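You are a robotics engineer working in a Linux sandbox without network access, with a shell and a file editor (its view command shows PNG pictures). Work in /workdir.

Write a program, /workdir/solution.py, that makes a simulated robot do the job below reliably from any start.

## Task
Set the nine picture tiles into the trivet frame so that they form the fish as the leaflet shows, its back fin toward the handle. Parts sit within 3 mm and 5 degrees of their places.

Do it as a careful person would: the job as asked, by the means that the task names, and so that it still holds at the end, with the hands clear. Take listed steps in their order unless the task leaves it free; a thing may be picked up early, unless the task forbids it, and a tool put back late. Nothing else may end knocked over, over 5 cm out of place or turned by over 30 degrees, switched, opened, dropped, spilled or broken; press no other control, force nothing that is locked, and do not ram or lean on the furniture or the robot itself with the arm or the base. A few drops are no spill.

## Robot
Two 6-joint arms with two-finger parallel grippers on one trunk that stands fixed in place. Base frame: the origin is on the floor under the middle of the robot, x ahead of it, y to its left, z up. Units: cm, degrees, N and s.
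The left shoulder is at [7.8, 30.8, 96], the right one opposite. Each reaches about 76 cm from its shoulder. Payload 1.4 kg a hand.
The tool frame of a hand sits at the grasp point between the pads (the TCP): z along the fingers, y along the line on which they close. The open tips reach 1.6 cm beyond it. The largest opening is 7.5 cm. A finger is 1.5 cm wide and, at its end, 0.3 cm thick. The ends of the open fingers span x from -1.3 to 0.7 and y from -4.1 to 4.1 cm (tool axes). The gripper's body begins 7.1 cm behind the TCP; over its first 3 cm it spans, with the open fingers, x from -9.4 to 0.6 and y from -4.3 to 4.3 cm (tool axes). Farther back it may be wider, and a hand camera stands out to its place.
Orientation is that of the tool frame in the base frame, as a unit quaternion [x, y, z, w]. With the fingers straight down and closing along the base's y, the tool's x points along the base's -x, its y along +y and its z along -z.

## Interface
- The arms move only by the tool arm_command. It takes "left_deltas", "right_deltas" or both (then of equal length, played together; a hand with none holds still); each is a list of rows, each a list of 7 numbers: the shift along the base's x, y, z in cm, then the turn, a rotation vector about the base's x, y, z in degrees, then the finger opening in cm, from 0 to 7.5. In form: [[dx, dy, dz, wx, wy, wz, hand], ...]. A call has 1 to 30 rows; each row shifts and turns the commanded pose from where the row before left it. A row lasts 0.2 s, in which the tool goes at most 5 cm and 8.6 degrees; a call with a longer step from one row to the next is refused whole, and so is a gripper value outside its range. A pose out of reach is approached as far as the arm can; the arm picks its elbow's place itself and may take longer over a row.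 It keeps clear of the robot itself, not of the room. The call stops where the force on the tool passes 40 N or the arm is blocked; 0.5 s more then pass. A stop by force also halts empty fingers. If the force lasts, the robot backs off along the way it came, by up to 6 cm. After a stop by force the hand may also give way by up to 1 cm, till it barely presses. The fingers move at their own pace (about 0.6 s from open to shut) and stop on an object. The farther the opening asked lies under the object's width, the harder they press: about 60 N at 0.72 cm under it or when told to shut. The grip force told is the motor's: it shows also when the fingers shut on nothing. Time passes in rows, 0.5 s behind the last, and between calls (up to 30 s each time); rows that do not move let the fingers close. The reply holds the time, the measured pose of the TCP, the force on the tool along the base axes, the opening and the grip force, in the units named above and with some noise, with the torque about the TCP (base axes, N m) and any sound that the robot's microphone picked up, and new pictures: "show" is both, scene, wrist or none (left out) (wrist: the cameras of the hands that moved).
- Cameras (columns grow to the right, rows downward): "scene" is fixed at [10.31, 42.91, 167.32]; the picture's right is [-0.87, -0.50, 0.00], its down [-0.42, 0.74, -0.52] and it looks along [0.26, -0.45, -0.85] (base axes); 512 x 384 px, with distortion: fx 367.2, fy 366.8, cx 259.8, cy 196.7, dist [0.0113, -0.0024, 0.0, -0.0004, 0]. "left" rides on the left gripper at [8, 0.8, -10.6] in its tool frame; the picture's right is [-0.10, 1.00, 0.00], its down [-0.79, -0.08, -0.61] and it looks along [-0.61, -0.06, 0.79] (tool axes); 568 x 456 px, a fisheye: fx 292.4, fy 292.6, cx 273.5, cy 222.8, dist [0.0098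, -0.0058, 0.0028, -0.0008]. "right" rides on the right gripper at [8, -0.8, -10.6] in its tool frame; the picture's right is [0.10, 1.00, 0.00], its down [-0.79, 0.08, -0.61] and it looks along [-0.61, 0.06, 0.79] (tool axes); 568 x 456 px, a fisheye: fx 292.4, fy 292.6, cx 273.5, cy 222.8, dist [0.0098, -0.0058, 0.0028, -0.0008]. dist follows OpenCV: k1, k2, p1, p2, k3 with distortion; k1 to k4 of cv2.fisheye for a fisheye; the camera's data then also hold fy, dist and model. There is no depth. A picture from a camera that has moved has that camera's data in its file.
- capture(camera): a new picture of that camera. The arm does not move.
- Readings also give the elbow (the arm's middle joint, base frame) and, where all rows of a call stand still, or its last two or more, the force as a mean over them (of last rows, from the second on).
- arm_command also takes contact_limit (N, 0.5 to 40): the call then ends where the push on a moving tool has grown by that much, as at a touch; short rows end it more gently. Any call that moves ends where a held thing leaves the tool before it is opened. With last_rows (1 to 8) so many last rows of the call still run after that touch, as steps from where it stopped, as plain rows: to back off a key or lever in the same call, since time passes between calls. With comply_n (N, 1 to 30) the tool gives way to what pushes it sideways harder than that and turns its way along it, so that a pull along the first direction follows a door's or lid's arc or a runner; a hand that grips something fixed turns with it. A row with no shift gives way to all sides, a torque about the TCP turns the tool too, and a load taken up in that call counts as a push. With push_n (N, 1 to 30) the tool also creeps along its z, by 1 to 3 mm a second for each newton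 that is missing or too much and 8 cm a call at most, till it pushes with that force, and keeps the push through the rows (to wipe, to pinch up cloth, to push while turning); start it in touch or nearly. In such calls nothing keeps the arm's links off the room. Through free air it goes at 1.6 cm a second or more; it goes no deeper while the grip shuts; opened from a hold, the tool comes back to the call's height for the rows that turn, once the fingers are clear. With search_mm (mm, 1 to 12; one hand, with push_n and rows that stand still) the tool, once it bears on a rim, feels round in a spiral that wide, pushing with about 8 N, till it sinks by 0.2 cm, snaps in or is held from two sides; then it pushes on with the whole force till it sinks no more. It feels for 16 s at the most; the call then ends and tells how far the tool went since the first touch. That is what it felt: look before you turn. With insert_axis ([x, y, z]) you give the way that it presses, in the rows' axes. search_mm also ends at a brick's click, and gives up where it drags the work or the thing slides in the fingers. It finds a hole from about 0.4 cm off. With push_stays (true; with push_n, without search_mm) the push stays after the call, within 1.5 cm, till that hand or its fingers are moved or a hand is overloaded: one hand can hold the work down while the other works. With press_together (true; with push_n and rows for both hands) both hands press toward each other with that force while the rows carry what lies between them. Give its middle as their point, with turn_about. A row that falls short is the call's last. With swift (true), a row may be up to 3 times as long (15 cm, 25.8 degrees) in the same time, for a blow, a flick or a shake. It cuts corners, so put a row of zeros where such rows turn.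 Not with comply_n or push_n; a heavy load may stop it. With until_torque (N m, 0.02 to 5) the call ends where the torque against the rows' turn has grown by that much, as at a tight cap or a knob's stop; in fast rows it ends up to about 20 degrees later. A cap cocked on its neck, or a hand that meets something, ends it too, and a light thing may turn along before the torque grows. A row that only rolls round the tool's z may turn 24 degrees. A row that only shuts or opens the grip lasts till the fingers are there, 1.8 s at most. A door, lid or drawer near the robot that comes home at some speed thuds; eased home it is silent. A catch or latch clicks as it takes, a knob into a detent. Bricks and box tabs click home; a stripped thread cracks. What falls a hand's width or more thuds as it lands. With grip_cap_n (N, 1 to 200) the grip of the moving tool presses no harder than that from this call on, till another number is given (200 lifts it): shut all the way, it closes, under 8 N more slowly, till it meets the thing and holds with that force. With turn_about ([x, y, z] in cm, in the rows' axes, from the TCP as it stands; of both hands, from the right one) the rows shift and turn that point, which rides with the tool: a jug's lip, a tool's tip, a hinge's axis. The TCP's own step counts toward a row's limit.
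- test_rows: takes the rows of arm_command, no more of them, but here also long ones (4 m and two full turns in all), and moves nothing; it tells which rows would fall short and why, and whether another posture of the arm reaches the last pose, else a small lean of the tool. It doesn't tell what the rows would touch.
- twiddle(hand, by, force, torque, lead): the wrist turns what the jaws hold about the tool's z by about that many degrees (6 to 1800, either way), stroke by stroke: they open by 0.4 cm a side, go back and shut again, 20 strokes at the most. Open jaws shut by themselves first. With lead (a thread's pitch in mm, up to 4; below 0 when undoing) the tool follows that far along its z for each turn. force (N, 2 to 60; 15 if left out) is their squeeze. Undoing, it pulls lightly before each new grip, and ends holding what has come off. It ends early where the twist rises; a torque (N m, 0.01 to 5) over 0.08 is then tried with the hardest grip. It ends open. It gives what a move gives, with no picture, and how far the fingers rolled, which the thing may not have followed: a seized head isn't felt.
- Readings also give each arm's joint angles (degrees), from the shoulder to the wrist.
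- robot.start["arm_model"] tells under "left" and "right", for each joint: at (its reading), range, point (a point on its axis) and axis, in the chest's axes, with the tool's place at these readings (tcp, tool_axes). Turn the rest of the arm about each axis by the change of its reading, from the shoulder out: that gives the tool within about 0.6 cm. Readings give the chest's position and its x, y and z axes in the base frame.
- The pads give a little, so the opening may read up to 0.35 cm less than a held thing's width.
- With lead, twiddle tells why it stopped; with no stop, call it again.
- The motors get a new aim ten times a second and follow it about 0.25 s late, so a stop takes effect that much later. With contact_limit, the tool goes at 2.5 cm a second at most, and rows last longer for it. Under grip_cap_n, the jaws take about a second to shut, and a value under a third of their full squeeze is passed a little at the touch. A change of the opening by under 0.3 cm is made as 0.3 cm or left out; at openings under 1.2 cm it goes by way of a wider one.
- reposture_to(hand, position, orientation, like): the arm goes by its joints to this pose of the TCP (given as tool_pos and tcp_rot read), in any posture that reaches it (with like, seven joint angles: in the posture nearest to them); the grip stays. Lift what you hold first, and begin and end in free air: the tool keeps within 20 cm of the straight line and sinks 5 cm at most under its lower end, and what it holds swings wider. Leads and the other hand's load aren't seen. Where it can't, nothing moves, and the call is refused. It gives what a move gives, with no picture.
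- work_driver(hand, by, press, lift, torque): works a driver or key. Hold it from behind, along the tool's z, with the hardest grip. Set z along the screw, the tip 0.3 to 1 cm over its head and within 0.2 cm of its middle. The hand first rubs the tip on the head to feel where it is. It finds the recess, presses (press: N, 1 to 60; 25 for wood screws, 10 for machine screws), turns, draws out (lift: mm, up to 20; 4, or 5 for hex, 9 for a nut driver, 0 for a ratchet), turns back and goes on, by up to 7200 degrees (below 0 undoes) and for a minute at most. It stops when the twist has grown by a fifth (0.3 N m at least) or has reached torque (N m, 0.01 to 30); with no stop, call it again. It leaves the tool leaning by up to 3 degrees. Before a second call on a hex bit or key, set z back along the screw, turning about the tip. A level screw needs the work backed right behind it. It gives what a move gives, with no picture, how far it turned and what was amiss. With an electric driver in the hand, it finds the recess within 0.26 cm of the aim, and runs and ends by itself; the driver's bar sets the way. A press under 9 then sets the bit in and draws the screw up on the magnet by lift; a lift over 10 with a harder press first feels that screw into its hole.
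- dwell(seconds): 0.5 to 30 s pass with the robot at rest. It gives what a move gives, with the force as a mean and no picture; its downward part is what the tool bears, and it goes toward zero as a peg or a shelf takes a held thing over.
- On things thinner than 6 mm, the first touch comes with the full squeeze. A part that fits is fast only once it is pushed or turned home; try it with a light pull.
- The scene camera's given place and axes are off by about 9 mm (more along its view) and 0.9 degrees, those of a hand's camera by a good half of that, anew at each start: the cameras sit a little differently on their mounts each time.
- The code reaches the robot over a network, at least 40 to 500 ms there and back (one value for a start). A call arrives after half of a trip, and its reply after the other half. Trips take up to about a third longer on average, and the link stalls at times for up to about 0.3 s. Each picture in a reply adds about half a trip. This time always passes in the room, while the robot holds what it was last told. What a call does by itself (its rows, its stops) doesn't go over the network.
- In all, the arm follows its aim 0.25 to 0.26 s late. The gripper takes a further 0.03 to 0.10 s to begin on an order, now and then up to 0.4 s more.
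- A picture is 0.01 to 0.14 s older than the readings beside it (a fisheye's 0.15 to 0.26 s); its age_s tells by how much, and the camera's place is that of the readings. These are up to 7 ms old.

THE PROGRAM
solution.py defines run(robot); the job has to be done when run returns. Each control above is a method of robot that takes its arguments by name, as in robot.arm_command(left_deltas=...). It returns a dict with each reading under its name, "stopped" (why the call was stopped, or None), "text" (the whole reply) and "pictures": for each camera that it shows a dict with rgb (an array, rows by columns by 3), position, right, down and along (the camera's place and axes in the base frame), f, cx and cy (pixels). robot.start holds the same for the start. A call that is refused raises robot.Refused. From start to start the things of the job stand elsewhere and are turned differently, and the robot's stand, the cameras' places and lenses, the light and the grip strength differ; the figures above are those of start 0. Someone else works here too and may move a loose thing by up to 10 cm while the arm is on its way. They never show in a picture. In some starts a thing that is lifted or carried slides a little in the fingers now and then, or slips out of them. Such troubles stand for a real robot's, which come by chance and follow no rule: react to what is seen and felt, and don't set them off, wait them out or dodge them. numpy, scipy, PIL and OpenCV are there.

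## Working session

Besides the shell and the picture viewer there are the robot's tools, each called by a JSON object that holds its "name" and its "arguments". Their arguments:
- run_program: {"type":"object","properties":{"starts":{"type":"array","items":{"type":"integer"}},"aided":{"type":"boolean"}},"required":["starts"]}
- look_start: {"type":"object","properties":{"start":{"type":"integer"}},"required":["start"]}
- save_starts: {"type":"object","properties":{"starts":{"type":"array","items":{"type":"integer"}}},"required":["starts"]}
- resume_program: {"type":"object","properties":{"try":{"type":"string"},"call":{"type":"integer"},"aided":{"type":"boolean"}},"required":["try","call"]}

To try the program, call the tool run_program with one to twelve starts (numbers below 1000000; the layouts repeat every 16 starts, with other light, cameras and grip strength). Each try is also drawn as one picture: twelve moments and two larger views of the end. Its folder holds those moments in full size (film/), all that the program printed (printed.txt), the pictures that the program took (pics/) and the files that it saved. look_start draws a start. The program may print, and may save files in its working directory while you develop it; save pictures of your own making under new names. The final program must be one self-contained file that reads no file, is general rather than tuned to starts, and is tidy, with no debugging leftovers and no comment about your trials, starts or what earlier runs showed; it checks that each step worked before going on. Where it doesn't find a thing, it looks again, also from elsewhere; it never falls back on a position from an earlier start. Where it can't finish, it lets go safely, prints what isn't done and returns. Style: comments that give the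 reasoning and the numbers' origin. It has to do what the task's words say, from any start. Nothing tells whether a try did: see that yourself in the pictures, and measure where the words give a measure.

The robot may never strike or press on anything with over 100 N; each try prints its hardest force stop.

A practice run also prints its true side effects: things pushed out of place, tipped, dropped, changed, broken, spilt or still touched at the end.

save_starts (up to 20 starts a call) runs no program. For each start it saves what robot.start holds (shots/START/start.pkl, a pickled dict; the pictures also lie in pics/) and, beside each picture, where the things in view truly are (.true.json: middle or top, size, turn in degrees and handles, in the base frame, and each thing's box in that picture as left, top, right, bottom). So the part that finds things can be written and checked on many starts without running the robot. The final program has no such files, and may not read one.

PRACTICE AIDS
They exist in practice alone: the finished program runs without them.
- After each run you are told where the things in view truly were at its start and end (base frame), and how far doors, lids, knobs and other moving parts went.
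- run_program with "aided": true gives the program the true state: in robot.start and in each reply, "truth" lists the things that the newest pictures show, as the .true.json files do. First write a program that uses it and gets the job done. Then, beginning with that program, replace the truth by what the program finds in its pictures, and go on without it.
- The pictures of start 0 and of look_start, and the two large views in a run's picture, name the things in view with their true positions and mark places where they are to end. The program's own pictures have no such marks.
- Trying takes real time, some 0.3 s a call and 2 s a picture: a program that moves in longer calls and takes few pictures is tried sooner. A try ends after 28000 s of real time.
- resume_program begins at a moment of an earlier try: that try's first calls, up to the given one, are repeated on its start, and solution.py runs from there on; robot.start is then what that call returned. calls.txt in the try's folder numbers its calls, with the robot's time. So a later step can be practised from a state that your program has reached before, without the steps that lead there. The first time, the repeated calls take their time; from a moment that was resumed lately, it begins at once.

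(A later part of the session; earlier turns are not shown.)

```bash
cd /workdir && cat src/p1_geo.py src/p1b_kin.py src/p2_see.py
```

```text
"""Set the nine picture tiles into the trivet frame so that they form the fish.

The arms' readings are a centimetre and some degrees off, the pockets forgive two
millimetres. So the readings only bring a hand near. From there on everything is measured
in that hand's own camera: the fingertips, the tile (by its printed drawing) and the frame
(by its outline and ribs). The gap between seated tiles is too narrow for a finger, so a
tile is gripped by its upper edge, lined up just over its pocket and let go.

Units are cm, degrees and N. A pose is a 4x4 matrix in the base frame.
"""
import itertools

import cv2
import numpy as np
from scipy import fft
from scipy.interpolate import CubicSpline
from scipy.ndimage import gaussian_filter1d
from scipy.optimize import least_squares
from scipy.spatial.distance import cdist
from scipy.spatial.transform import Rotation

# ---------------------------------------------------------------------------- the things
TABLE = 75.0                  # height of the table top
HALF, THICK = 2.375, 1.5      # a tile is 4.75 wide and 1.5 thick; its pose is that of its top face
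# The frame's pose: the middle of its grid at table height, x toward the handle.
# Its measures were taken from close pictures.
FRAME_HALF, RIM_INSIDE, RIM_TOP = 9.05, 7.85, 1.7
HANDLE_END, HANDLE_HALF = 12.6, 2.1
PITCH, FLOOR = 5.22, 1.0      # distance between pockets, height of their floors
RIB_HALF, RIB_EAVES, RIB_TOP = 0.16, 1.31, 1.51     # a rib is a brown wall with a pale roof
SEATED_TOP = FLOOR + THICK

# The tiles in the leaflet's order: row by row from the handle, left to right. A tile's x
# points up in its picture, so a seated tile has the frame's axes. Colours are shares of the
# table's white, which takes exposure and colour cast out of them.
COLOURS = {
    'teal': (0.38, 0.80, 0.82), 'yellow': (1.00, 0.90, 0.36), 'blue': (0.42, 0.64, 0.90),
    'pink': (1.05, 0.88, 0.95), 'orange': (1.04, 0.71, 0.36), 'green': (0.61, 0.82, 0.50),
    'purple': (0.70, 0.57, 0.89), 'red': (0.93, 0.40, 0.37), 'grey': (0.73, 0.76, 0.81)}
TILES = list(COLOURS)
DARK_INK, WHITE_INK = 0.26, 1.08

# The fish is one square drawing, cut into the nine tiles. It was traced from close pictures,
# on a canvas of this size; points are (right, down). Fins are white with a dark border.
CANVAS = 14.4
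FINS = [[(7.21, 0.99), (8.96, 2.02), (8.66, 4.82), (6.85, 3.87), (5.28, 3.48)],
        [(6.09, 10.75), (7.33, 10.23), (8.35, 9.64), (8.65, 12.99)],
        [(11.16, 6.51), (13.71, 2.94), (12.86, 7.22), (13.75, 11.46), (11.16, 7.93)]]
FIN_BORDER = 0.155
DARK_LINES = [  # width, points: back, belly, root of the tail, gill, mouth
    (0.28, [(0.72, 7.11), (1.37, 5.87), (2.34, 4.77), (3.59, 3.95), (5.14, 3.61), (6.5, 3.96),
            (8.4, 4.72), (9.62, 5.55), (11.01, 6.62)]),
    (0.28, [(0.71, 7.27), (1.37, 8.56), (2.35, 9.64), (3.56, 10.4), (4.97, 10.79), (6.91, 10.4),
            (8.57, 9.56), (9.62, 8.85), (11.02, 7.77)]),
    (0.25, [(11.09, 6.8), (11.09, 7.63)]),
    (0.15, [(3.65, 4.43), (4.19, 5.64), (4.41, 7.29), (4.17, 8.77), (3.66, 9.99)]),
    (0.13, [(0.88, 7.63), (2.15, 8.08)])]
WHITE_LINES = [  # width, points: five scales, two weeds
    (0.22, [(5.51, 5.28), (6.3, 6.02), (5.52, 6.75)]),
    (0.22, [(5.51, 7.62), (6.3, 8.37), (5.51, 9.09)]),
    (0.22, [(6.82, 6.45), (7.61, 7.19), (6.83, 7.92)]),
    (0.22, [(8.0, 5.42), (8.78, 6.16), (7.99, 6.9)]),
    (0.22, [(7.98, 7.48), (8.77, 8.22), (7.99, 8.95)]),
    (0.27, [(1.17, 11.31), (1.27, 11.7), (0.69, 12.74), (1.24, 13.71), (1.09, 14.28)]),
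    (0.27, [(2.49, 11.31), (2.58, 11.72), (2.01, 12.75), (2.55, 13.7), (2.42, 14.27)])]
RINGS = [  # middle, radius, border: three bubbles and the eye
    ((2.89, 1.12), 0.56, 0.08), ((1.71, 2.29), 0.41, 0.08), ((1.11, 3.61), 0.29, 0.08),
    ((2.72, 6.41), 0.62, 0.10)]
SPOTS = [  # middle, half axes: the pupil and two pebbles
    ((2.68, 6.38), (0.26, 0.26)), ((10.65, 13.52), (0.75, 0.6)), ((12.27, 13.64), (0.76, 0.6))]

# The leaflet leans back on its stand. Its pose: the middle of its lower edge, x toward its back.
LEAFLET_HALF, LEAFLET_DEPTH, LEAFLET_TOP, LEAFLET_SLOPE = 21.0, 19.3, 26.5, 62.0
LEAFLET_PICTURES = [  # up the sheet, to the left, half size
    (19, 13.5, 3.7), (19, 0, 3.7), (19, -13.5, 3.7), (6, 13.5, 3.6), (6.7, 0, 4.7), (6, -13.5, 4.2)]

# A fingertip in the tool's axes: its end, its edges toward and away from the camera, its thickness.
TIP_END, TIP_NEAR, TIP_FAR, TIP_THICK = 1.6, 0.65, -0.25, 0.3


# ------------------------------------------------------------------------------- geometry
inv = np.linalg.inv
norm = np.linalg.norm


def pose(rotation, position):
    matrix = np.eye(4)
    matrix[:3, :3], matrix[:3, 3] = rotation, position
    return matrix


def level(x=0.0, y=0.0, z=0.0, yaw=0.0):
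    """A pose that is turned about the upright only."""
    c, s = np.cos(np.radians(yaw)), np.sin(np.radians(yaw))
    return pose([[c, -s, 0], [s, c, 0], [0, 0, 1]], (x, y, z))


def from_vector(vector):
    """The pose of a shift and a rotation vector in degrees."""
    return pose(Rotation.from_rotvec(vector[3:], degrees=True).as_matrix(), vector[:3])


def to_vector(matrix):
    return np.r_[matrix[:3, 3], Rotation.from_matrix(matrix[:3, :3]).as_rotvec(degrees=True)]


def apply(matrix, points):
    return np.asarray(points) @ matrix[:3, :3].T + matrix[:3, 3]


def yaw_of(matrix):
    return np.degrees(np.arctan2(matrix[1, 0] - matrix[0, 1], matrix[0, 0] + matrix[1, 1]))


def tilt_of(matrix):
    return np.degrees(np.arccos(np.clip(matrix[2, 2], -1, 1)))


def pocket(name):
    """Where that tile belongs, in the frame's axes."""
    row, column = divmod(TILES.index(name), 3)
    return level(PITCH * (1 - row), PITCH * (1 - column), SEATED_TOP)


# ------------------------------------------------------------------------- arm kinematics
# The arms' measures, as robot.start["arm_model"] gives them. The joints are: swivel, shoulder,
# elbow, wrist pitch, wrist yaw and roll. The swivel's axis stands at (6, +-30), the shoulder
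# 2 cm out from it and 96 cm high.
SIDES = {'left': 1, 'right': -1}
SHOULDER_OUT, UPPER_ARM, FOREARM, WRIST = 2.0, 26.4, 25.23, 7.37
FOREARM_BEND = np.radians(13.76)
WRIST_TO_TCP = np.array([4.35, 0, 16.7])
JOINT_LOW = np.array([-173, -88, 2, -88, -88, -118])
JOINT_HIGH = np.array([173, 118, 175, 88, 88, 118])
JOINT_DOUBT = np.array([1.3, 0.7, 0.6, 2.0, 1.7, 3.0])     # how far a reading is usually off


def arm_base(hand):
    return np.array([6.0, 30.0 * SIDES[hand], 96.0])


def joints_of(hand, tools):
    """The joint angles (degrees) for poses, and how many cm the arm could still stretch."""
    wrist = tools[..., :3, 3] - tools[..., :3, :3] @ WRIST_TO_TCP - arm_base(hand)
    swivel = np.arctan2(wrist[..., 1], wrist[..., 0])
    c, s = np.cos(swivel), np.sin(swivel)
    # The tool's x and z: outward in the arm's plane, to its side, and up.
    x, z = [(c * tools[..., 0, k] + s * tools[..., 1, k], c * tools[..., 1, k] - s * tools[..., 0, k],
             tools[..., 2, k]) for k in (0, 2)]
    pitch, side = np.arctan2(z[0], -z[2]), np.arcsin(np.clip(z[1], -1, 1))
    roll = np.arctan2(-x[1], -(x[0] * np.cos(pitch) + x[2] * np.sin(pitch)) * np.cos(side))
    out = np.hypot(wrist[..., 0], wrist[..., 1]) - SHOULDER_OUT - WRIST * np.sin(pitch)
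    up = wrist[..., 2] + WRIST * np.cos(pitch)
    spare = UPPER_ARM + FOREARM - np.hypot(out, up)
    span = np.clip(np.hypot(out, up), UPPER_ARM - FOREARM + 0.01, UPPER_ARM + FOREARM - 0.01)
    shoulder = (np.arctan2(out, up)
                - np.arccos((UPPER_ARM ** 2 + span ** 2 - FOREARM ** 2) / (2 * UPPER_ARM * span)))
    elbow = FOREARM_BEND + np.arccos((span ** 2 - UPPER_ARM ** 2 - FOREARM ** 2) / (2 * UPPER_ARM * FOREARM))
    joints = [swivel, shoulder, elbow, np.pi - pitch - shoulder - elbow, side, roll]
    return np.degrees(np.stack(joints, -1)), spare


def tool_of(hand, joints):
    """The pose for joint angles."""
    swivel, shoulder, elbow, bend, side, roll = np.radians(joints)
    pitch, forearm = np.pi - shoulder - elbow - bend, shoulder + elbow - FOREARM_BEND
    out = SHOULDER_OUT + UPPER_ARM * np.sin(shoulder) + FOREARM * np.sin(forearm) + WRIST * np.sin(pitch)
    up = UPPER_ARM * np.cos(shoulder) + FOREARM * np.cos(forearm) - WRIST * np.cos(pitch)
    z = np.array([np.sin(pitch) * np.cos(side), np.sin(side), -np.cos(pitch) * np.cos(side)])
    ahead = np.array([np.cos(pitch), 0, np.sin(pitch)])
    x = -np.cos(roll) * ahead - np.sin(roll) * np.cross(ahead, z)
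    axes = np.column_stack([x, np.cross(z, x), z])
    return level(*arm_base(hand), np.degrees(swivel)) @ pose(axes, (out, 0, up) + axes @ WRIST_TO_TCP)


def shifted_joints(hand, tool, offsets):
    """The pose that results when each joint is turned a little further."""
    return tool_of(hand, joints_of(hand, tool)[0] + offsets)


def fit_joint_offsets(sightings, start):
    """How far each joint truly stands from its reading, and where the frame then lies.

    A sighting is (hand, the tool's pose as read, the frame's pose in the tool's axes, its
    covariance). All of them must show one and the same frame, lying level on the table.
    """
    # Joints are off by a degree or two; sag and play add about 2 mm and 0.3 degrees to a sighting.
    unexplained = np.diag(np.square([0.2, 0.2, 0.2, 0.3, 0.3, 0.3]))
    scales = [inv(np.linalg.cholesky(covariance + unexplained)) for *_, covariance in sightings]

    def unpack(x):
        return dict(zip(SIDES, x[3:].reshape(2, 6))), level(x[0], x[1], TABLE, x[2])

    def errors(x):
        offsets, frame = unpack(x)
        return np.concatenate([x[3:] / np.tile(JOINT_DOUBT, 2)] + [
            scale @ to_vector(inv(frame) @ shifted_joints(hand, read, offsets[hand]) @ seen)
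            for (hand, read, seen, _), scale in zip(sightings, scales)])

    return unpack(least_squares(errors, np.r_[start[:2, 3], yaw_of(start), np.zeros(12)],
                                loss='soft_l1', f_scale=2.0).x)


# --------------------------------------------------------------------------------- vision
class View:
    """A picture of a hand's fisheye camera and the pose it was taken from."""

    def __init__(self, picture, camera):
        self.rgb = np.asarray(picture['rgb'], np.float32)
        self.camera = camera
        self.focal = np.array([picture['f'], picture['fy']])
        self.centre = np.array([picture['cx'], picture['cy']])
        self.lens = np.r_[np.asarray(picture['dist'])[::-1], 1.0].astype(np.float32)
        # The table is the brightest large surface in sight.
        pixels = self.rgb[::4, ::4].reshape(-1, 3)
        brightness = pixels.min(1)
        low, high = np.percentile(brightness, (75, 95))
        self.white = np.maximum(pixels[(brightness >= low) & (brightness <= high)].mean(0), 1)
        self.rgb = self.rgb / self.white

    def project(self, thing, points):
        """The pixels of points that are given in a thing's axes."""
        points = np.asarray(points)
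        x, y, z = apply(inv(self.camera) @ thing, points.reshape(-1, 3)).T.astype(np.float32, 'C')
        radius = np.sqrt(x * x + y * y) + 1e-9
        angle = np.arctan2(radius, z)
        bend = angle * np.polyval(self.lens, np.minimum(angle, 1.4) ** 2) / radius
        (fx, fy), (cx, cy) = self.focal, self.centre
        return np.stack([x * bend * fx + cx, y * bend * fy + cy], -1).reshape(*points.shape[:-1], 2)

    def rays(self, pixels):
        """Unit directions in the camera's axes."""
        p = (np.asarray(pixels) - self.centre) / self.focal
        bent = norm(p, axis=-1, keepdims=True) + 1e-9
        angle = bent
        for _ in range(5):
            angle = bent / np.polyval(self.lens, angle ** 2)
        return np.concatenate([p / bent * np.sin(angle), np.cos(angle)], -1)

    def shows(self, pixels):
        """Which pixels lie in the picture and inside the lens's circle of light."""
        (x, y), (height, width) = np.moveaxis(pixels, -1, 0), self.rgb.shape[:2]
        return ((x > 1) & (y > 1) & (x < width - 2) & (y < height - 2)
                & ((x - self.centre[0]) ** 2 + (y - self.centre[1]) ** 2 < 300 ** 2))

    def colours(self, pixels):
        """Colours at a 2-d array of pixels, as shares of the table's white."""
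        return cv2.remap(self.rgb, pixels.astype(np.float32), None, cv2.INTER_LINEAR,
                         borderMode=cv2.BORDER_REPLICATE)

    def from_above(self, plane, points):
        """The plane's colours at a grid of its points, and where the picture shows them."""
        pixels = self.project(plane, points)
        return self.colours(pixels), self.shows(pixels)


def grid(half_x, half_y, scale):
    """Points of a plane, scale to the cm, laid out like a picture: x up, y left."""
    axes = [((n - 1) / 2 - np.arange(n)) / scale
            for n in (round(2 * half_x * scale), round(2 * half_y * scale))]
    x, y = np.meshgrid(*axes, indexing='ij')
    return np.stack([x, y, np.zeros_like(x)], -1)


def blurred(image, sigma_down, sigma_across=None):
    return cv2.GaussianBlur(image, (0, 0), sigmaX=sigma_across or sigma_down, sigmaY=sigma_down)


def shrunk(image, factor):
    return cv2.resize(image, None, fx=1 / factor, fy=1 / factor, interpolation=cv2.INTER_AREA)


SCALE, MARGIN = 20, 1.1     # tiles are compared at 20 points a cm, with this much around them
TILE_GRID = grid(HALF + MARGIN, HALF + MARGIN, SCALE)


def draw_tiles():
    """For each tile, on TILE_GRID: how much of its colour, of dark ink and of white ink."""
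    canvas = np.zeros((round(6 * HALF * 10 * SCALE),) * 2, np.uint8)
    fine = len(canvas) / CANVAS
    dark, white = 1, 2

    def dots(points):
        return np.round(np.asarray(points) * fine - 0.5).astype(np.int32)

    def line(ink, width, points):
        along = np.r_[0, np.cumsum(norm(np.diff(points, axis=0), axis=1))]
        curve = CubicSpline(along, points)(np.linspace(0, along[-1], 40))
        cv2.polylines(canvas, [dots(curve)], False, ink, round(width * fine))

    def oval(ink, middle, half_axes):
        turn = np.linspace(0, 2 * np.pi, 60)
        cv2.fillPoly(canvas, [dots(middle + np.c_[np.cos(turn), np.sin(turn)] * half_axes)], ink)

    for corners in FINS:
        cv2.fillPoly(canvas, [dots(corners)], white)
        cv2.polylines(canvas, [dots(corners)], True, dark, round(FIN_BORDER * fine))
    for width, points in DARK_LINES:
        line(dark, width, points)
    for width, points in WHITE_LINES:
        line(white, width, points)
    for middle, radius, border in RINGS:
        oval(dark, middle, radius + border / 2)
        oval(white, middle, radius - border / 2)
    for middle, half_axes in SPOTS:
        oval(dark, middle, half_axes)
    layers = np.stack([shrunk((canvas == ink).astype(np.float32), 10) for ink in range(3)], -1)
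    pieces = [piece for row in np.split(layers, 3) for piece in np.split(row, 3, axis=1)]
    pad = round(MARGIN * SCALE)
    return {name: np.pad(piece, ((pad, pad), (pad, pad), (0, 0)))
            for name, piece in zip(TILES, pieces)}


LAYERS = draw_tiles()


def contrasts(rgb):
    """Brightness and two colour differences; shadows change these two least."""
    return (rgb @ np.array([[0.3, 1, 0.5], [0.5, -1, 0.5], [0.2, 0, -1]])).astype(np.float32)


class Matcher:
    """Weighted sums of an image's channels under a mask, for all places of the mask at once."""

    def __init__(self, *channels):
        self.shape = channels[0].shape
        self.size = [fft.next_fast_len(n, True) for n in self.shape]
        self.spectra = fft.rfft2(np.array(channels, np.float32), self.size)

    def sums(self, mask, channels):
        product = self.spectra[channels] * fft.rfft2(mask.astype(np.float32), self.size).conj()
        rows, columns = np.subtract(self.shape, mask.shape[-2:]) + 1
        return fft.irfft2(product, self.size)[..., :rows, :columns]


def peaks(score, yaws, points, count, least):
    """The best places of score[yaw, row, column] that lie apart, as poses in the plane."""
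    best, found = score.max(0), []
    while len(found) < count and best.max() > least:
        at = np.unravel_index(best.argmax(), best.shape)
        found.append(level(*points[at], yaws[score[(slice(None), *at)].argmax()]))
        best[norm(points - points[at], axis=-1) < 2.5] = -np.inf
    return found


def guess_tiles(view, name, plane, half_x, half_y, on_table=True):
    """Rough poses of a tile in a stretch of a plane, by matching its picture from above.

    On the table, the white round the tile is matched too; elsewhere only the tile itself.
    """
    scale, size, yaws = 4, len(TILE_GRID), range(0, 360, 12)
    border = HALF + MARGIN - 0.5 / scale
    fine, shown = view.from_above(plane, grid(half_x + border, half_y + border, 2 * scale))
    image = np.moveaxis(contrasts(shrunk(np.where(shown[..., None], fine, 0.85), 2)), -1, 0)
    matcher = Matcher(*image, (image ** 2).sum(0))
    layers = blurred(LAYERS[name], 0.1 * SCALE)
    picture = layers @ np.array([COLOURS[name], [DARK_INK] * 3, [WHITE_INK] * 3])
    # Next to a tile the table lies in its shadow.
    picture = contrasts(picture + 0.85 * (1 - layers.sum(-1, keepdims=True)))
    weight = np.where(abs(TILE_GRID).max(-1) < HALF - 0.1, 1.0, 0.5 * on_table)
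    weight *= norm(TILE_GRID, axis=-1) < HALF + MARGIN
    scores = []
    for yaw in yaws:
        turn = cv2.getRotationMatrix2D(((size - 1) / 2,) * 2, yaw, 1)
        mask, model = (shrunk(cv2.warpAffine(a, turn, (size, size)), SCALE // scale) for a in (weight, picture))
        mask, model = mask / mask.sum(), np.moveaxis(model, -1, 0)
        usual = (model * mask).sum((1, 2), keepdims=True)
        variety = ((model - usual) ** 2 * mask).sum()
        *means, square = matcher.sums(mask, [0, 1, 2, 3])
        common = matcher.sums((model - usual) * mask, [0, 1, 2]).sum(0)
        spread = np.maximum(square - np.square(means).sum(0), 0.5 * variety)
        scores.append(common / np.sqrt(spread * variety) - norm((means - usual)[1:], axis=0)
                      - 0.5 * abs(means[0] - usual[0]))
    points = grid(*np.divide(scores[0].shape, 2 * scale), scale)
    guess_tiles.dbg = np.max(scores)  # dev
    return [plane @ guess for guess in peaks(np.array(scores), yaws, points, 2, 0.15)]


def fit_edges(view, start, slack, reaches, edges, rate):
    """Refine a thing's pose by its edges, looking fewer pixels to each side every time.

    slack: how far (cm, degrees) each of the pose's six numbers may be from start.
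    edges(pose) gives points on level edges and the way outward at each.
    rate(pose, points, profiles) gives, along colour profiles across those edges, how steeply
    the colour changes and how well the colours on both sides suit the edge.
    Returns the pose, its covariance, and which points were in view, found and met the fit.
    """
    thing, prior = start, 1 / np.square(slack)
    for reach in reaches:
        points, outward = edges(thing)
        pixels = view.project(thing, points)
        along = view.project(thing, points + 0.1 * np.cross(outward, (0, 0, 1))) - pixels
        along /= norm(along, axis=1, keepdims=True) + 1e-9
        across = along[:, ::-1] * (1, -1)
        across *= np.sign(((view.project(thing, points + 0.1 * outward) - pixels) * across)
                          .sum(1, keepdims=True))
        steps = np.arange(-reach - 3, reach + 3.1, 0.25)
        line = pixels[:, None] + steps[:, None] * across[:, None]
        profiles = np.mean([view.colours(line + k * along[:, None]) for k in (-1.2, 0, 1.2)], 0)
        rise, suits = rate(thing, points, profiles)
        # Once an edge is clear at all, suiting and being near count for more than strength.
        rating = (np.minimum(rise, 0.05 + 0.1 * rise) * suits * (1 - 0.4 * abs(steps) / reach)
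                  * view.shows(line) * (abs(steps) <= reach))
        rating[:, 1:-1] *= (rise[:, 1:-1] > rise[:, :-2]) & (rise[:, 1:-1] >= rise[:, 2:])
        rows, at = np.arange(len(points)), np.clip(rating.argmax(1), 1, len(steps) - 2)
        found = rating[rows, at] > 0.012
        before, peak, after = (rise[rows, at + k] for k in (-1, 0, 1))
        offset = steps[at] + 0.125 * (before - after) / np.where(found, before - 2 * peak + after, 1)
        jacobian = np.stack([((view.project(thing @ from_vector(d), points) - pixels) * across).sum(1)
                             for d in 0.1 * np.eye(6)], 1) / 0.1
        change = np.zeros(6)
        for spread in np.maximum(reach * np.array([2, 1, 0.5, 0.3, 0.2, 0.2]), 0.5):
            # Points along one edge share their errors: each counts as good to 1.4 pixels only.
            weighted = jacobian.T * (0.5 * found / (1 + ((jacobian @ change - offset) / spread) ** 2))
            information = weighted @ jacobian + np.diag(prior)
            change = np.linalg.solve(information,
                                     weighted @ offset - prior * to_vector(inv(start) @ thing))
        thing = thing @ from_vector(change)
    fit_edges.dbg = pixels + offset[:, None] * across, abs(jacobian @ change - offset)  # dev
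    near = abs(jacobian @ change - offset) < np.maximum(0.8, 0.06 * norm(jacobian[:, :3], axis=1))
    return thing, inv(information), view.shows(pixels), found, found & near


def steepness(profiles):
    """The change per pixel along profiles that are sampled in quarter pixels."""
    return 4 * gaussian_filter1d(profiles, 2.5, axis=1, order=1)


def colour_border(name):
    """Points round a tile's own colour, at its rim and at the ink, and the way out at each."""
    soft = blurred(LAYERS[name][..., 0], 0.04 * SCALE)
    slope = np.stack([*np.gradient(soft), np.zeros_like(soft)], -1)
    steep = norm(slope, axis=-1)
    # Corners and the narrow ends of lines have no clear way out; they are less steep.
    on_border = (abs(soft - 0.5) < 0.26) & (steep > 0.75 * np.median(steep[abs(soft - 0.5) < 0.26]))
    outward = slope[on_border] / steep[on_border, None]
    points = TILE_GRID[on_border] + outward * ((soft - 0.5) / (steep + 1e-9) / SCALE)[on_border, None]
    chosen = np.unique(np.floor(points / 0.15 + 0.25), axis=0, return_index=True)[1]
    return points[chosen], outward[chosen]


BORDERS = {name: colour_border(name) for name in TILES}


def fit_tile(view, name, start, slack=(1.5, 8.0), reaches=(9, 6, 4, 3, 2, 2)):
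    """A tile's pose near start, and how well the picture bears out its drawing there (0 to 1).

    slack: how far (cm, degrees) its height and its tilt may be from those of start.
    """
    plain = blurred(LAYERS[name][..., 0], 0.2 * SCALE)[::4, ::4] > 0.9

    def rate(tile, points, profiles):
        # The hand's shadow may take two thirds of the light from one end of the tile, so its
        # colour is scaled by the brightness of the plain parts near each point.
        colours = view.from_above(tile, TILE_GRID[::4, ::4])[0][plain]
        usual = np.median(colours, axis=0)
        hue = colours / (colours.sum(1, keepdims=True) + 0.01) - usual / (usual.sum() + 0.01)
        nearness = np.exp(-2 * cdist(points, TILE_GRID[::4, ::4][plain], 'sqeuclidean')) / (1 + (norm(hue, axis=1) / 0.04) ** 4)
        light = (nearness @ colours.sum(1) / nearness.sum(1) / (usual.sum() + 0.01))[:, None]
        strange = (norm(contrasts(profiles - light[..., None] * usual) * (0.5, 1, 1), axis=-1)
                   / (0.1 + 0.12 * np.ptp(usual)))
        inner, outer = np.roll(strange, 10, axis=1), np.roll(strange, -5, axis=1)
        return norm(steepness(profiles), axis=-1) / 1.5, (outer > inner) / (1 + inner ** 4)

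    tile, _, shown, found, agree = fit_edges(view, start, (3, 3, slack[0], slack[1], slack[1], 30),
                                             reaches, lambda _: BORDERS[name], rate)
    if shown.mean() < 0.7 or agree.sum() < 30:
        return tile, 0.0
    # The drawing is compared as coarsely as the picture shows it, and without the shading.
    pixel = 1 / norm(view.project(tile, np.eye(3)[:2]) - view.project(tile, np.zeros(3)), axis=1)
    colours, in_view = view.from_above(tile, TILE_GRID)
    inner = in_view & (abs(TILE_GRID[..., :2]) < HALF - np.minimum(0.05 + 1.5 * pixel, 0.5)).all(-1)
    drawn = blurred(LAYERS[name], *np.hypot(0.04, 0.7 * pixel) * SCALE) @ [np.mean(COLOURS[name]), DARK_INK, WHITE_INK]
    detail = [(a / (blurred(a * inner, 0.6 * SCALE) + 1e-9) * blurred(1.0 * inner, 0.6 * SCALE))[inner]
              for a in (drawn, blurred(colours.mean(-1), 0.04 * SCALE))]
    fit_tile.dbg = shown, found, agree  # dev
    near_ink = blurred(LAYERS[name][..., 1:].sum(-1), 0.25 * SCALE)[inner] > 0.05
    (a, common), (_, b) = np.cov(detail, aweights=0.15 + near_ink)
    return tile, common / np.sqrt(a * b + 1e-12) * agree.sum() / shown.sum()
```

```bash
cd /workdir && cat src/p2b_frame.py src/p2c_tips.py src/p3_arm.py src/p4_plan.py
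```

```text
def woodness(rgb):
    """1 for the frame's brown, whatever its brightness, fading to 0 for other hues."""
    red, green, blue = np.moveaxis(rgb, -1, 0)
    strength = (red - blue) / (red + green + blue + 0.2)
    hue = (red - green) / np.maximum(red - blue, 0.02)
    return np.clip((strength - 0.04) / 0.04, 0, 1) * np.clip((0.45 - abs(hue - 0.58)) / 0.15, 0, 1)


def guess_frame(view, plane, half_x, half_y):
    """The rough pose of the frame, up to quarter turns: a brown square ring on the bare table."""
    scale, border = 2, 15
    colours, shown = view.from_above(plane @ level(z=RIM_TOP - 0.4),
                                     grid(half_x + border, half_y + border, 2 * scale))
    matcher = Matcher(shrunk((woodness(colours) - 0.5) * shown, 2))
    yaws, scores = range(-45, 45, 6), []
    for yaw in yaws:
        reach = abs(apply(level(yaw=-yaw), grid(border, border, scale))).max(-1)
        ring = (reach < FRAME_HALF) * np.where(reach > FRAME_HALF - 2, 1.0, 0.3)
        around = (reach > FRAME_HALF) & (reach < FRAME_HALF + 2.5)
        scores.append(matcher.sums(ring / ring.sum() - around / around.sum(), 0))
    points = grid(*np.divide(scores[0].shape, 2 * scale), scale)
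    return [plane @ guess for guess in peaks(np.array(scores), yaws, points, 2, 0.2)]


def frame_edges(eye):
    """Points on the frame's edges as seen from eye, with the way from brown to light at each.

    These are the outline against the table and both flanks of the four pale ribs.
    """
    points, outward = [], []
    for quarter in range(4):
        turn = level(yaw=90 * quarter)
        x, _, z = apply(inv(turn), eye)
        along = np.arange(-8.4, 8.5, 0.3)
        edges = [(FRAME_HALF, 0.0 if x > FRAME_HALF else RIM_TOP, 1,
                  along[abs(along) > HANDLE_HALF + 1] if quarter == 0 else along)]
        for side in (-1, 1):
            # The outline of a rib's roof is its eaves or its ridge, whichever sticks out.
            eaves, ridge = (PITCH / 2 + side * RIB_HALF, RIB_EAVES), (PITCH / 2, RIB_TOP)
            outline = max(eaves, ridge, key=lambda p: side * (p[0] - x) / (z - p[1]))
            edges.append((*outline, -side,
                          along[(abs(abs(along) - PITCH / 2) > 0.7) & (abs(along) < 6.8)]))
        for across, height, sign, places in edges:
            points.append(apply(turn, [(across, y, height) for y in places]))
            outward.append(np.tile(sign * turn[:3, 0], (len(places), 1)))
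    return np.concatenate(points), np.concatenate(outward)


def hidden_by(tile, points, eye, grown=0.2):
    """Which points lie behind a tile, seen from eye."""
    eye, points = apply(inv(tile), eye), apply(inv(tile), points)
    corners = np.array([(-HALF - grown, -HALF - grown, -THICK), (HALF + grown, HALF + grown, grown)])
    crossings = (corners[:, None] - eye) / (points - eye + 1e-9)
    enters, leaves = crossings.min(0).max(1), crossings.max(0).min(1)
    return (enters < leaves) & (enters < 1)


def fit_frame(view, start, seated=(), others=(), reaches=(14, 10, 7, 4, 3, 3)):
    """The frame's pose near start and its covariance, or None if the picture doesn't bear it out.

    seated (names) and others (poses) are the tiles that may hide parts of it.
    """
    def unhidden(frame, points):
        eye = apply(inv(frame), view.camera[:3, 3])
        tiles = [pocket(name) for name in seated] + [inv(frame) @ other for other in others]
        return ~np.any([hidden_by(tile, points, eye) for tile in tiles] + [np.zeros(len(points))], 0)

    def edges(frame):
        points, outward = frame_edges(apply(inv(frame), view.camera[:3, 3]))
        free = unhidden(frame, points)
        return points[free], outward[free]

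    def rate(_, points, profiles):
        # Blue tells brown from pale best. A rib is too thin to ask for no brown beyond it.
        wood, outline = woodness(profiles), abs(points[:, :2]).max(1, keepdims=True) > RIM_INSIDE
        return (steepness(profiles[..., 2]),
                np.roll(wood, 12, axis=1) * (1 - outline * np.roll(wood, -12, axis=1)))

    frame, covariance, _, found, agree = fit_edges(view, start, (3, 3, 2, 6, 6, 10), reaches, edges, rate)
    fit_frame.dbg = (fit_edges.dbg[0], found, agree, fit_edges.dbg[1])  # dev
    # The ribs alone also fit one pocket further on, so the rim must not show bare table.
    middle = (FRAME_HALF + RIM_INSIDE) / 2
    rim = np.concatenate([apply(level(yaw=yaw), [(middle, y, RIM_TOP) for y in np.arange(-8, 8.1, 0.5)])
                          for yaw in range(0, 360, 90)])
    colours, shown = view.from_above(frame, rim[None])
    shown &= unhidden(frame, rim)
    bare = shown & (woodness(colours) < 0.2) & (colours.min(-1) > 0.55)
    fit_frame.bare = bare.sum() / max(shown.sum(), 1)  # dev
    if agree.sum() < max(40, 0.7 * found.sum()) or bare.sum() > 0.15 * shown.sum():
        return None
    return frame, covariance


def handle_side(view, frame):
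    """How brown each quarter turn of the frame's pose is where the handle would be."""
    patch = level((FRAME_HALF + HANDLE_END) / 2 + 0.4, 0, RIM_TOP - 0.5)
    looks = [view.from_above(frame @ level(yaw=90 * quarter) @ patch, grid(0.8, 1.2, 4))
             for quarter in range(4)]
    return np.array([(woodness(colours) * shown).mean() for colours, shown in looks])


def find_mount(views, mount, opening):
    """Where the camera really sits on its hand, from the fingertips in its pictures.

    views were taken with the same opening; mount is the camera's given pose in the tool's axes.
    The fingers are what stays dark in all of them. Returns None if a tip isn't clear.
    """
    zoom, half = 4, 40
    view = views[0]
    tool = view.camera @ inv(mount)
    brightest = np.max([v.rgb.max(-1) for v in views], 0)
    tips = np.array([(TIP_NEAR, side * (opening + TIP_THICK) / 2, TIP_END) for side in (-1, 1)])
    rays = []
    for expected in view.project(tool, tips):
        corner = np.round(expected).astype(int) - half
        window = brightest[corner[1]:corner[1] + 2 * half, corner[0]:corner[0] + 2 * half]
        window = cv2.resize(window, None, fx=zoom, fy=zoom, interpolation=cv2.INTER_CUBIC)
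        # The fingers come up from the bottom of the picture.
        dark = window < np.percentile(window[-4 * zoom:], 5) + 0.2
        labels = cv2.connectedComponents(dark.astype(np.uint8))[1]
        rows, columns = np.nonzero(dark & (labels == np.bincount(labels[-1][dark[-1]], minlength=1).argmax()))
        if not len(rows):
            return None
        end = columns[rows < rows.min() + 3 * zoom]
        if np.ptp(end) > 10 * zoom:
            return None
        rays.append(mount[:3, :3] @ view.rays(corner + (np.array([end.mean(), rows.min()]) + 0.5) / zoom - 0.5))
    # The camera lies on both lines that run from the tips back along these rays.
    across = [np.eye(3) - np.outer(ray, ray) for ray in rays]
    place = np.linalg.solve(sum(across), sum(a @ tip for a, tip in zip(across, tips)))
    return pose(mount[:3, :3], place) if norm(place - mount[:3, 3]) < 2.0 else None


def find_leaflet(views_of_hands, frame):
    """The leaflet's pose, by its six dark pictures on white, or None. It faces the frame."""
    dark = [(up + 0.7 * half * i, left + 0.7 * half * j, 0)
            for up, left, half in LEAFLET_PICTURES for i in (-1, 0, 1) for j in (-1, 0, 1)]
    white = [(up + 3 * i, left + (half + 1.5) * j, 0)
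             for up, left, half in LEAFLET_PICTURES for i in (-1, 0, 1) for j in (-1, 1)]
    white += [(0.9, left + 3 * j, 0) for _, left, _ in LEAFLET_PICTURES[3:] for j in (-1, 0, 1)]
    points = apply(from_vector([0, 0, 0, 0, -LEAFLET_SLOPE, 0]), dark + white)
    signs = np.r_[-np.ones(len(dark)), np.ones(len(white))]
    images = []
    for views in views_of_hands:
        hand = cv2.dilate((np.max([v.rgb.max(-1) for v in views], 0) < 0.5).astype(np.uint8), np.ones((9, 9)))
        images += [(v, np.clip((blurred(v.rgb.min(-1), 1.5) - 0.52) / 0.2, -1, 1) * (1 - hand)) for v in views]
    best = level(frame[0, 3] + 25, frame[1, 3], TABLE)
    for half, scale, turns in ((27, 0.75, range(-30, 31, 6)), (2, 2.5, range(-5, 6))):
        places = grid(half, half, scale).reshape(-1, 3) + best[:3, 3]
        scores = np.zeros((len(turns), len(places)))
        for score, turn in zip(scores, turns):
            spots = places[:, None] + apply(level(yaw=yaw_of(best) + turn), points)
            for view, image in images:
                score += cv2.remap(image.astype(np.float32), view.project(np.eye(4), spots).astype(np.float32),
                                   None, cv2.INTER_LINEAR) @ signs / len(signs)
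        turn, place = np.nonzero(scores >= scores.max() - 0.02)
        best = level(*places[place].mean(0), yaw_of(best) + np.take(turns, turn).mean())
    find_leaflet.dbg = scores.max()  # dev
    return best if scores.max() > 1.0 else None


# ------------------------------------------------------------------------------- the arms
class Trouble(Exception):
    """A step did not work as planned."""


def hand_pose(x, y, z, yaw, lean):
    """A hand with its fingers down, tipped forward by lean; at yaw 0 its camera trails along -x."""
    return level(x, y, z, yaw) @ from_vector([0, 0, 0, 0, 180 - lean, 0])


def raised(matrix, height):
    return level(z=height) @ matrix


class Arm:
    """One arm. All poses are true ones: the readings with the joint offsets added."""

    ROW_SHIFT, ROW_TURN = 3.5, 8.0      # a little under what a row may do
    MOST_LAG = 1.6      # in free air the tool rests within a cm of its aim; each cm more is about 6 N

    def __init__(self, hand, robot, readings):
        self.hand, self.robot, self.readings = hand, robot, readings
        self.offsets = np.zeros(6)
        self.opening = WIDE_OPEN
        self.aim = self.read()[:3, 3]       # the sum of all orders, which the tool trails
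        picture = readings['pictures'][hand]
        axes = Rotation.from_matrix(np.column_stack([picture[k] for k in ('right', 'down', 'along')]))
        self.mount = inv(self.read()) @ pose(axes.as_matrix(), picture['position'])

    def read(self):
        return pose(Rotation.from_quat(self.readings[self.hand + '_tcp_rot']).as_matrix(),
                    self.readings[self.hand + '_tool_pos'])

    def tool(self):
        return shifted_joints(self.hand, self.read(), self.offsets)

    def holds(self):
        """Whether the fingers stand on a tile's width. The pads give by up to 0.35 cm."""
        return self.opening == SQUEEZE and abs(self.readings[self.hand + '_opening'] - 2 * HALF + 0.1) < 0.4

    def strain(self, tools):
        """For poses: 0 well inside the arm's range, 1 at the end of what it can use, more beyond."""
        joints, spare = joints_of(self.hand, tools)
        joints = joints - self.offsets
        degrees_left = np.minimum(joints - JOINT_LOW, JOINT_HIGH - joints).min(-1)
        return np.maximum(np.maximum((15 - degrees_left) / 13, (4 - spare) / 3.6), 0)

    def line(self, start, end):
        """Poses a row apart from start to end, turning the way round that the wrist can."""
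        first, last = joints_of(self.hand, np.array([start, end]))[0]
        by_joints = (last - first)[[0, 5]].sum()
        turn = by_joints + (yaw_of(end @ inv(start)) - by_joints + 180) % 360 - 180
        tip = to_vector(level(yaw=-turn) @ end @ inv(start))[3:]
        shift = (end - start)[:3, 3]
        count = int(max(norm(shift) / self.ROW_SHIFT, (abs(turn) + norm(tip)) / self.ROW_TURN)) + 1
        return np.array([pose((level(yaw=t * turn) @ from_vector(np.r_[0, 0, 0, t * tip]) @ start)[:3, :3],
                              start[:3, 3] + t * shift) for t in np.arange(1, count + 1) / count])

    def rows(self, path):
        """The rows that lead from where the hand is along these poses."""
        read = [self.read()] + [shifted_joints(self.hand, tool, -self.offsets) for tool in path]
        return [[*map(float, (b - a)[:3, 3]), *map(float, to_vector(b @ inv(a))[3:]), self.opening]
                for a, b in zip(read, read[1:])]

    def send(self, rows):
        """Plays rows; returns why the call was stopped, if it was."""
        for first in range(0, len(rows), 30):
            part = rows[first:first + 30]
            try:
                self.readings.update(self.robot.arm_command(**{self.hand + '_deltas': part}))
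            except self.robot.Refused as refusal:
                return str(refusal)
            self.aim = self.aim + np.sum(part, 0)[:3]
            stopped = 'out of reach' if 'as far as' in self.readings['text'] else self.readings['stopped']
            if stopped:
                self.aim = self.read()[:3, 3]
                return stopped
        return None

    def lag(self):
        return self.aim - self.read()[:3, 3]

    def relax(self):
        """Takes the aim back to where the tool is, so that it no longer presses on anything."""
        count = int(norm(self.lag()) / self.ROW_SHIFT) + 1
        self.send([[*map(float, -self.lag() / count), 0.0, 0.0, 0.0, self.opening]] * count)

    def follow(self, path):
        stopped = self.send(self.rows(path))
        if not stopped and norm(self.lag()) > self.MOST_LAG:
            stopped = 'something is in its way'
            self.relax()
        if stopped:
            raise Trouble(f'the {self.hand} hand was stopped: {stopped}')

    def move(self, target):
        self.follow(self.line(self.tool(), target))

    def settle(self, target, across, height, turn=1.0, tries=10):
        """Creeps to a pose until it is within these tolerances; returns whether it is.

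        The joints' friction swallows a few millimetres of each order and then gives all at once,
        so each step takes only a part of what is missing.
        """
        for _ in range(tries):
            tool = self.tool()
            shift, twist = (target - tool)[:3, 3], to_vector(target @ inv(tool))[3:]
            if norm(shift[:2]) < across and abs(shift[2]) < height and norm(twist) < turn:
                return True
            share = max(0.7, 1 - 0.3 / norm(shift))
            part = pose((from_vector(np.r_[0, 0, 0, share * twist]) @ tool)[:3, :3], tool[:3, 3] + share * shift)
            self.move(part)
        return False

    def set_fingers(self, opening):
        self.opening = opening
        self.send([[0.0] * 6 + [opening]] * 2)

    def picture(self):
        self.readings.update(self.robot.capture(camera=self.hand))
        return self.readings['pictures'][self.hand]

    def look(self):
        return View(self.picture(), self.tool() @ self.mount)


# ------------------------------------------------------------------------------- planning
WIDE_OPEN = 7.5
APPROACH = 6.3      # 0.75 cm of room at each side of a tile
SQUEEZE = 4.1       # about the full grip force
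RELEASE = 5.6
DEPTH = 0.7         # how far the fingertips reach down a tile's sides
HOVER = 4.5         # over a lying tile; a carried one then clears the seated ones by 1.8 cm

# Ways to grip a tile: each side; leaning forward, which reaches further; in the middle or
# nearer to the camera, which does too. Upright and in the middle is best.
WAYS = list(itertools.product(range(0, 360, 90), range(0, 46, 5), (0.0, 1.2)))
GRIPS = np.array([level(yaw=side) @ hand_pose(-0.4 - back, 0, -DEPTH, 0, lean) @ level(-TIP_NEAR, 0, -TIP_END)
                  for side, lean, back in WAYS])
# A leaning hand's camera sees the tile edge-on and misjudges its distance. That matters little
# when picking and much over the pocket: rather than lean by 35 degrees there, grip anew.
PICK_COSTS = np.array([(lean / 35) ** 2 + 0.25 * back for _, lean, back in WAYS])
PLACE_COSTS = np.array([(lean / 24) ** 3 + 0.25 * back for _, lean, back in WAYS])
REGRIP_COST = 2.0

# The hand's outline in the tool's axes: the open fingertips, then body, wrist and camera.
FINGERTIPS = np.array([(x, side * y, TIP_END) for x in (TIP_NEAR, TIP_FAR) for side in (-1, 1)
                       for y in (APPROACH / 2, APPROACH / 2 + 0.45)])
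HAND_BODY = np.array([(x, side * y, z) for side in (-1, 1) for x, y, z in (
    (0.6, 3.6, 1.6), (-9.4, 4.3, -7.1), (-9.4, 4.5, -11), (0.6, 6, -6), (-8, 4, -22),
    (7, 2.5, -8), (10, 2.5, -11), (8, 2.5, -13))])


def box_distance(thing, points, low, high):
    """How far points are from a box in a thing's axes; below 0 inside it."""
    local = apply(inv(thing), points)
    return np.maximum(low - local, local - high).max(-1)


def points_of(tools, outline):
    return outline @ tools[..., :3, :3].swapaxes(-1, -2) + tools[..., None, :3, 3]


class Table:
    """What is known of the things on the table."""

    def __init__(self, frame, leaflet):
        self.frame, self.leaflet = frame, leaflet
        self.loose = {}         # name: pose, as last seen
        self.seated = []        # names
        self.bare_spots = []

    def home(self, name):
        return self.frame @ pocket(name)

    def enter(self, name, tile):
        """Enters a loose tile as seen. For one that lies on the table, the table's height is surer."""
        on_table = tilt_of(tile) < 4 and abs(apply(inv(self.frame), tile[:3, 3])[:2]).max() > FRAME_HALF + 1.5
        on_table &= tile[2, 3] < TABLE + THICK + 1
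        self.loose[name] = level(*tile[:2, 3], TABLE + THICK, yaw_of(tile)) if on_table else tile

    def others(self, name):
        return [tile for other, tile in self.loose.items() if other != name]

    def room_to_leaflet(self, tools):
        if self.leaflet is None:
            return np.full(tools.shape[:-2], 99.0)
        x, y, z = np.moveaxis(points_of(inv(self.leaflet) @ tools, HAND_BODY), -1, 0)
        slope = np.radians(LEAFLET_SLOPE)
        return np.max([z * np.cos(slope) - x * np.sin(slope), abs(y) - LEAFLET_HALF,
                       z - LEAFLET_TOP, x - LEAFLET_DEPTH], 0).min(-1)

    def room_to_things(self, points, name):
        """The distance of points from the frame and from all tiles but this one."""
        boxes = [(self.frame, (-FRAME_HALF, -FRAME_HALF, -9), (FRAME_HALF, FRAME_HALF, RIM_TOP)),
                 (self.frame, (0, -HANDLE_HALF, -9), (HANDLE_END, HANDLE_HALF, RIM_TOP))]
        boxes += [(tile, (-HALF, -HALF, -9), (HALF, HALF, 0))
                  for tile in self.others(name) + [self.home(other) for other in self.seated]]
        return np.min([box_distance(thing, points, low, high) for thing, low, high in boxes], 0)

    def cost(self, arm, tools, most_strain=0.85):
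        """How awkward poses are for an arm; infinite if out of its range or at the leaflet."""
        strain = np.maximum(arm.strain(tools), arm.strain(raised(tools, HOVER)))
        room = self.room_to_leaflet(tools)
        return np.where((strain < most_strain) & (room > 1.65 - most_strain),
                        2 * strain ** 2 + np.maximum(3 - room, 0), np.inf)

    def pick_costs(self, arms, name, tile):
        """For each arm, the cost of each grip on a tile that lies there."""
        tools = tile @ GRIPS
        fingers = self.room_to_things(points_of(tools, FINGERTIPS), name).min(-1)
        body = self.room_to_things(points_of(tools, HAND_BODY[2:]), name).min(-1)
        crowding = np.where((fingers > 0.1) & (body > 0.5), 2 * np.maximum(0.6 - fingers, 0), np.inf)
        return np.array([self.cost(arm, tools) + crowding + PICK_COSTS for arm in arms])

    def free_spots(self, name):
        """Poses in which a tile could be laid down with room for the fingers all round."""
        spots = np.reshape(self.bare_spots, (-1, 3))
        spots = spots[self.room_to_things(spots - (0, 0, 1), name) > HALF + 3]
        return np.reshape([level(*spot, yaw) for spot in spots for yaw in range(0, 360, 15)], (-1, 4, 4))

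    def nearest_spot(self, arm, name, held):
        """Where an arm can best lay down the tile that it holds."""
        spots = self.free_spots(name)
        tools = spots @ inv(held)
        costs = self.cost(arm, tools) + 0.1 * norm(tools - arm.tool(), axis=(1, 2))
        if not np.isfinite(costs).any():
            raise Trouble(f'there is no room to lay the {name} tile down')
        return spots[costs.argmin()]

    def viewpoints(self, arms, point):
        """Two arms' poses, from different sides, whose pictures show 12 cm round a point."""
        yaws, leans = np.array(list(itertools.product(range(0, 360, 20), range(0, 46, 15)))).T
        # The free part of the picture has its middle on a line just in front of the fingertips.
        tools = np.array([hand_pose(*point[:2], TABLE + THICK, yaw, lean) @ level(-2.5, 0, -17)
                          for yaw, lean in zip(yaws, leans)])
        costs = np.array([self.cost(arm, tools) + (leans / 30) ** 2 + 0.2 * arm.strain(tools)
                          + 0.01 * norm(tools[:, :3, 3] - arm_base(arm.hand), axis=1) for arm in arms])
        for _ in range(2):
            arm, best = np.unravel_index(costs.argmin(), costs.shape)
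            if np.isfinite(costs[arm, best]):
                yield arms[arm], tools[best]
            costs[:, np.cos(np.radians(yaws - yaws[best])) > 0.6] = np.inf

    def route(self, arm, start, end):
        """A path that stays in range and off the leaflet: straight, or drawn in toward the shoulder."""
        def drawn_in(tool, radius):
            away = (tool[:3, 3] - arm_base(arm.hand)) * (1, 1, 0)
            return level(*away * min(radius / norm(away) - 1, 0)) @ tool

        least_room = min(2.5, self.room_to_leaflet(np.array([start, end])).min() - 0.1)
        most_strain = max(0.9, arm.strain(np.array([start, end])).max() + 0.01)
        for radii in ((), (44, None), (None, 44), (44, 44), (36, 36)):
            stops = [drawn_in(tool, radius) for tool, radius in zip((start, end), radii) if radius]
            path = np.concatenate([arm.line(a, b) for a, b in zip([start] + stops, stops + [end])])
            if arm.strain(path).max() < most_strain and self.room_to_leaflet(path).min() > least_room:
                return path
        raise Trouble(f'no clear way for the {arm.hand} hand')

    def plan(self, arms, name, failed):
        """The next transfer for a tile: (arm, index of the grip, spot), with spot None for its pocket.

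        A tile that no single grip takes to its pocket is laid down in between, where it can be
        taken again by another side or by the other hand. failed counts the grips that went wrong.
        """
        places = np.array([self.cost(arm, self.home(name) @ GRIPS) + PLACE_COSTS for arm in arms])
        picks = self.pick_costs(arms, name, self.loose[name])
        picks += [[2 * failed.count((arm.hand, way[0])) for way in WAYS] for arm in arms]
        costs, spot = picks + places, None
        if costs.min() > REGRIP_COST:
            spots = self.free_spots(name)
            there = np.stack([self.cost(arm, spots[:, None] @ GRIPS) for arm in arms], 1)
            first = picks + there + REGRIP_COST + 0.01 * norm((spots - self.loose[name])[:, None, None, :3, 3], axis=-1)
            # The room for the second grip takes long to work out, so the likeliest spots come first.
            least = first.min((1, 2)) + (there + PICK_COSTS + places).min((1, 2))
            for k in least.argsort()[:300]:
                if least[k] >= costs.min():
                    break
                total = first[k] + (self.pick_costs(arms, name, spots[k]) + places).min()
                if total.min() < costs.min():
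                    costs, spot = total, spots[k]
        arm, way = np.unravel_index(costs.argmin(), costs.shape)
        if not np.isfinite(costs.min()):
            raise Trouble(f'no hand can take the {name} tile to its place')
        self.dbg = costs.min()  # dev
        return arms[arm], way, spot
```

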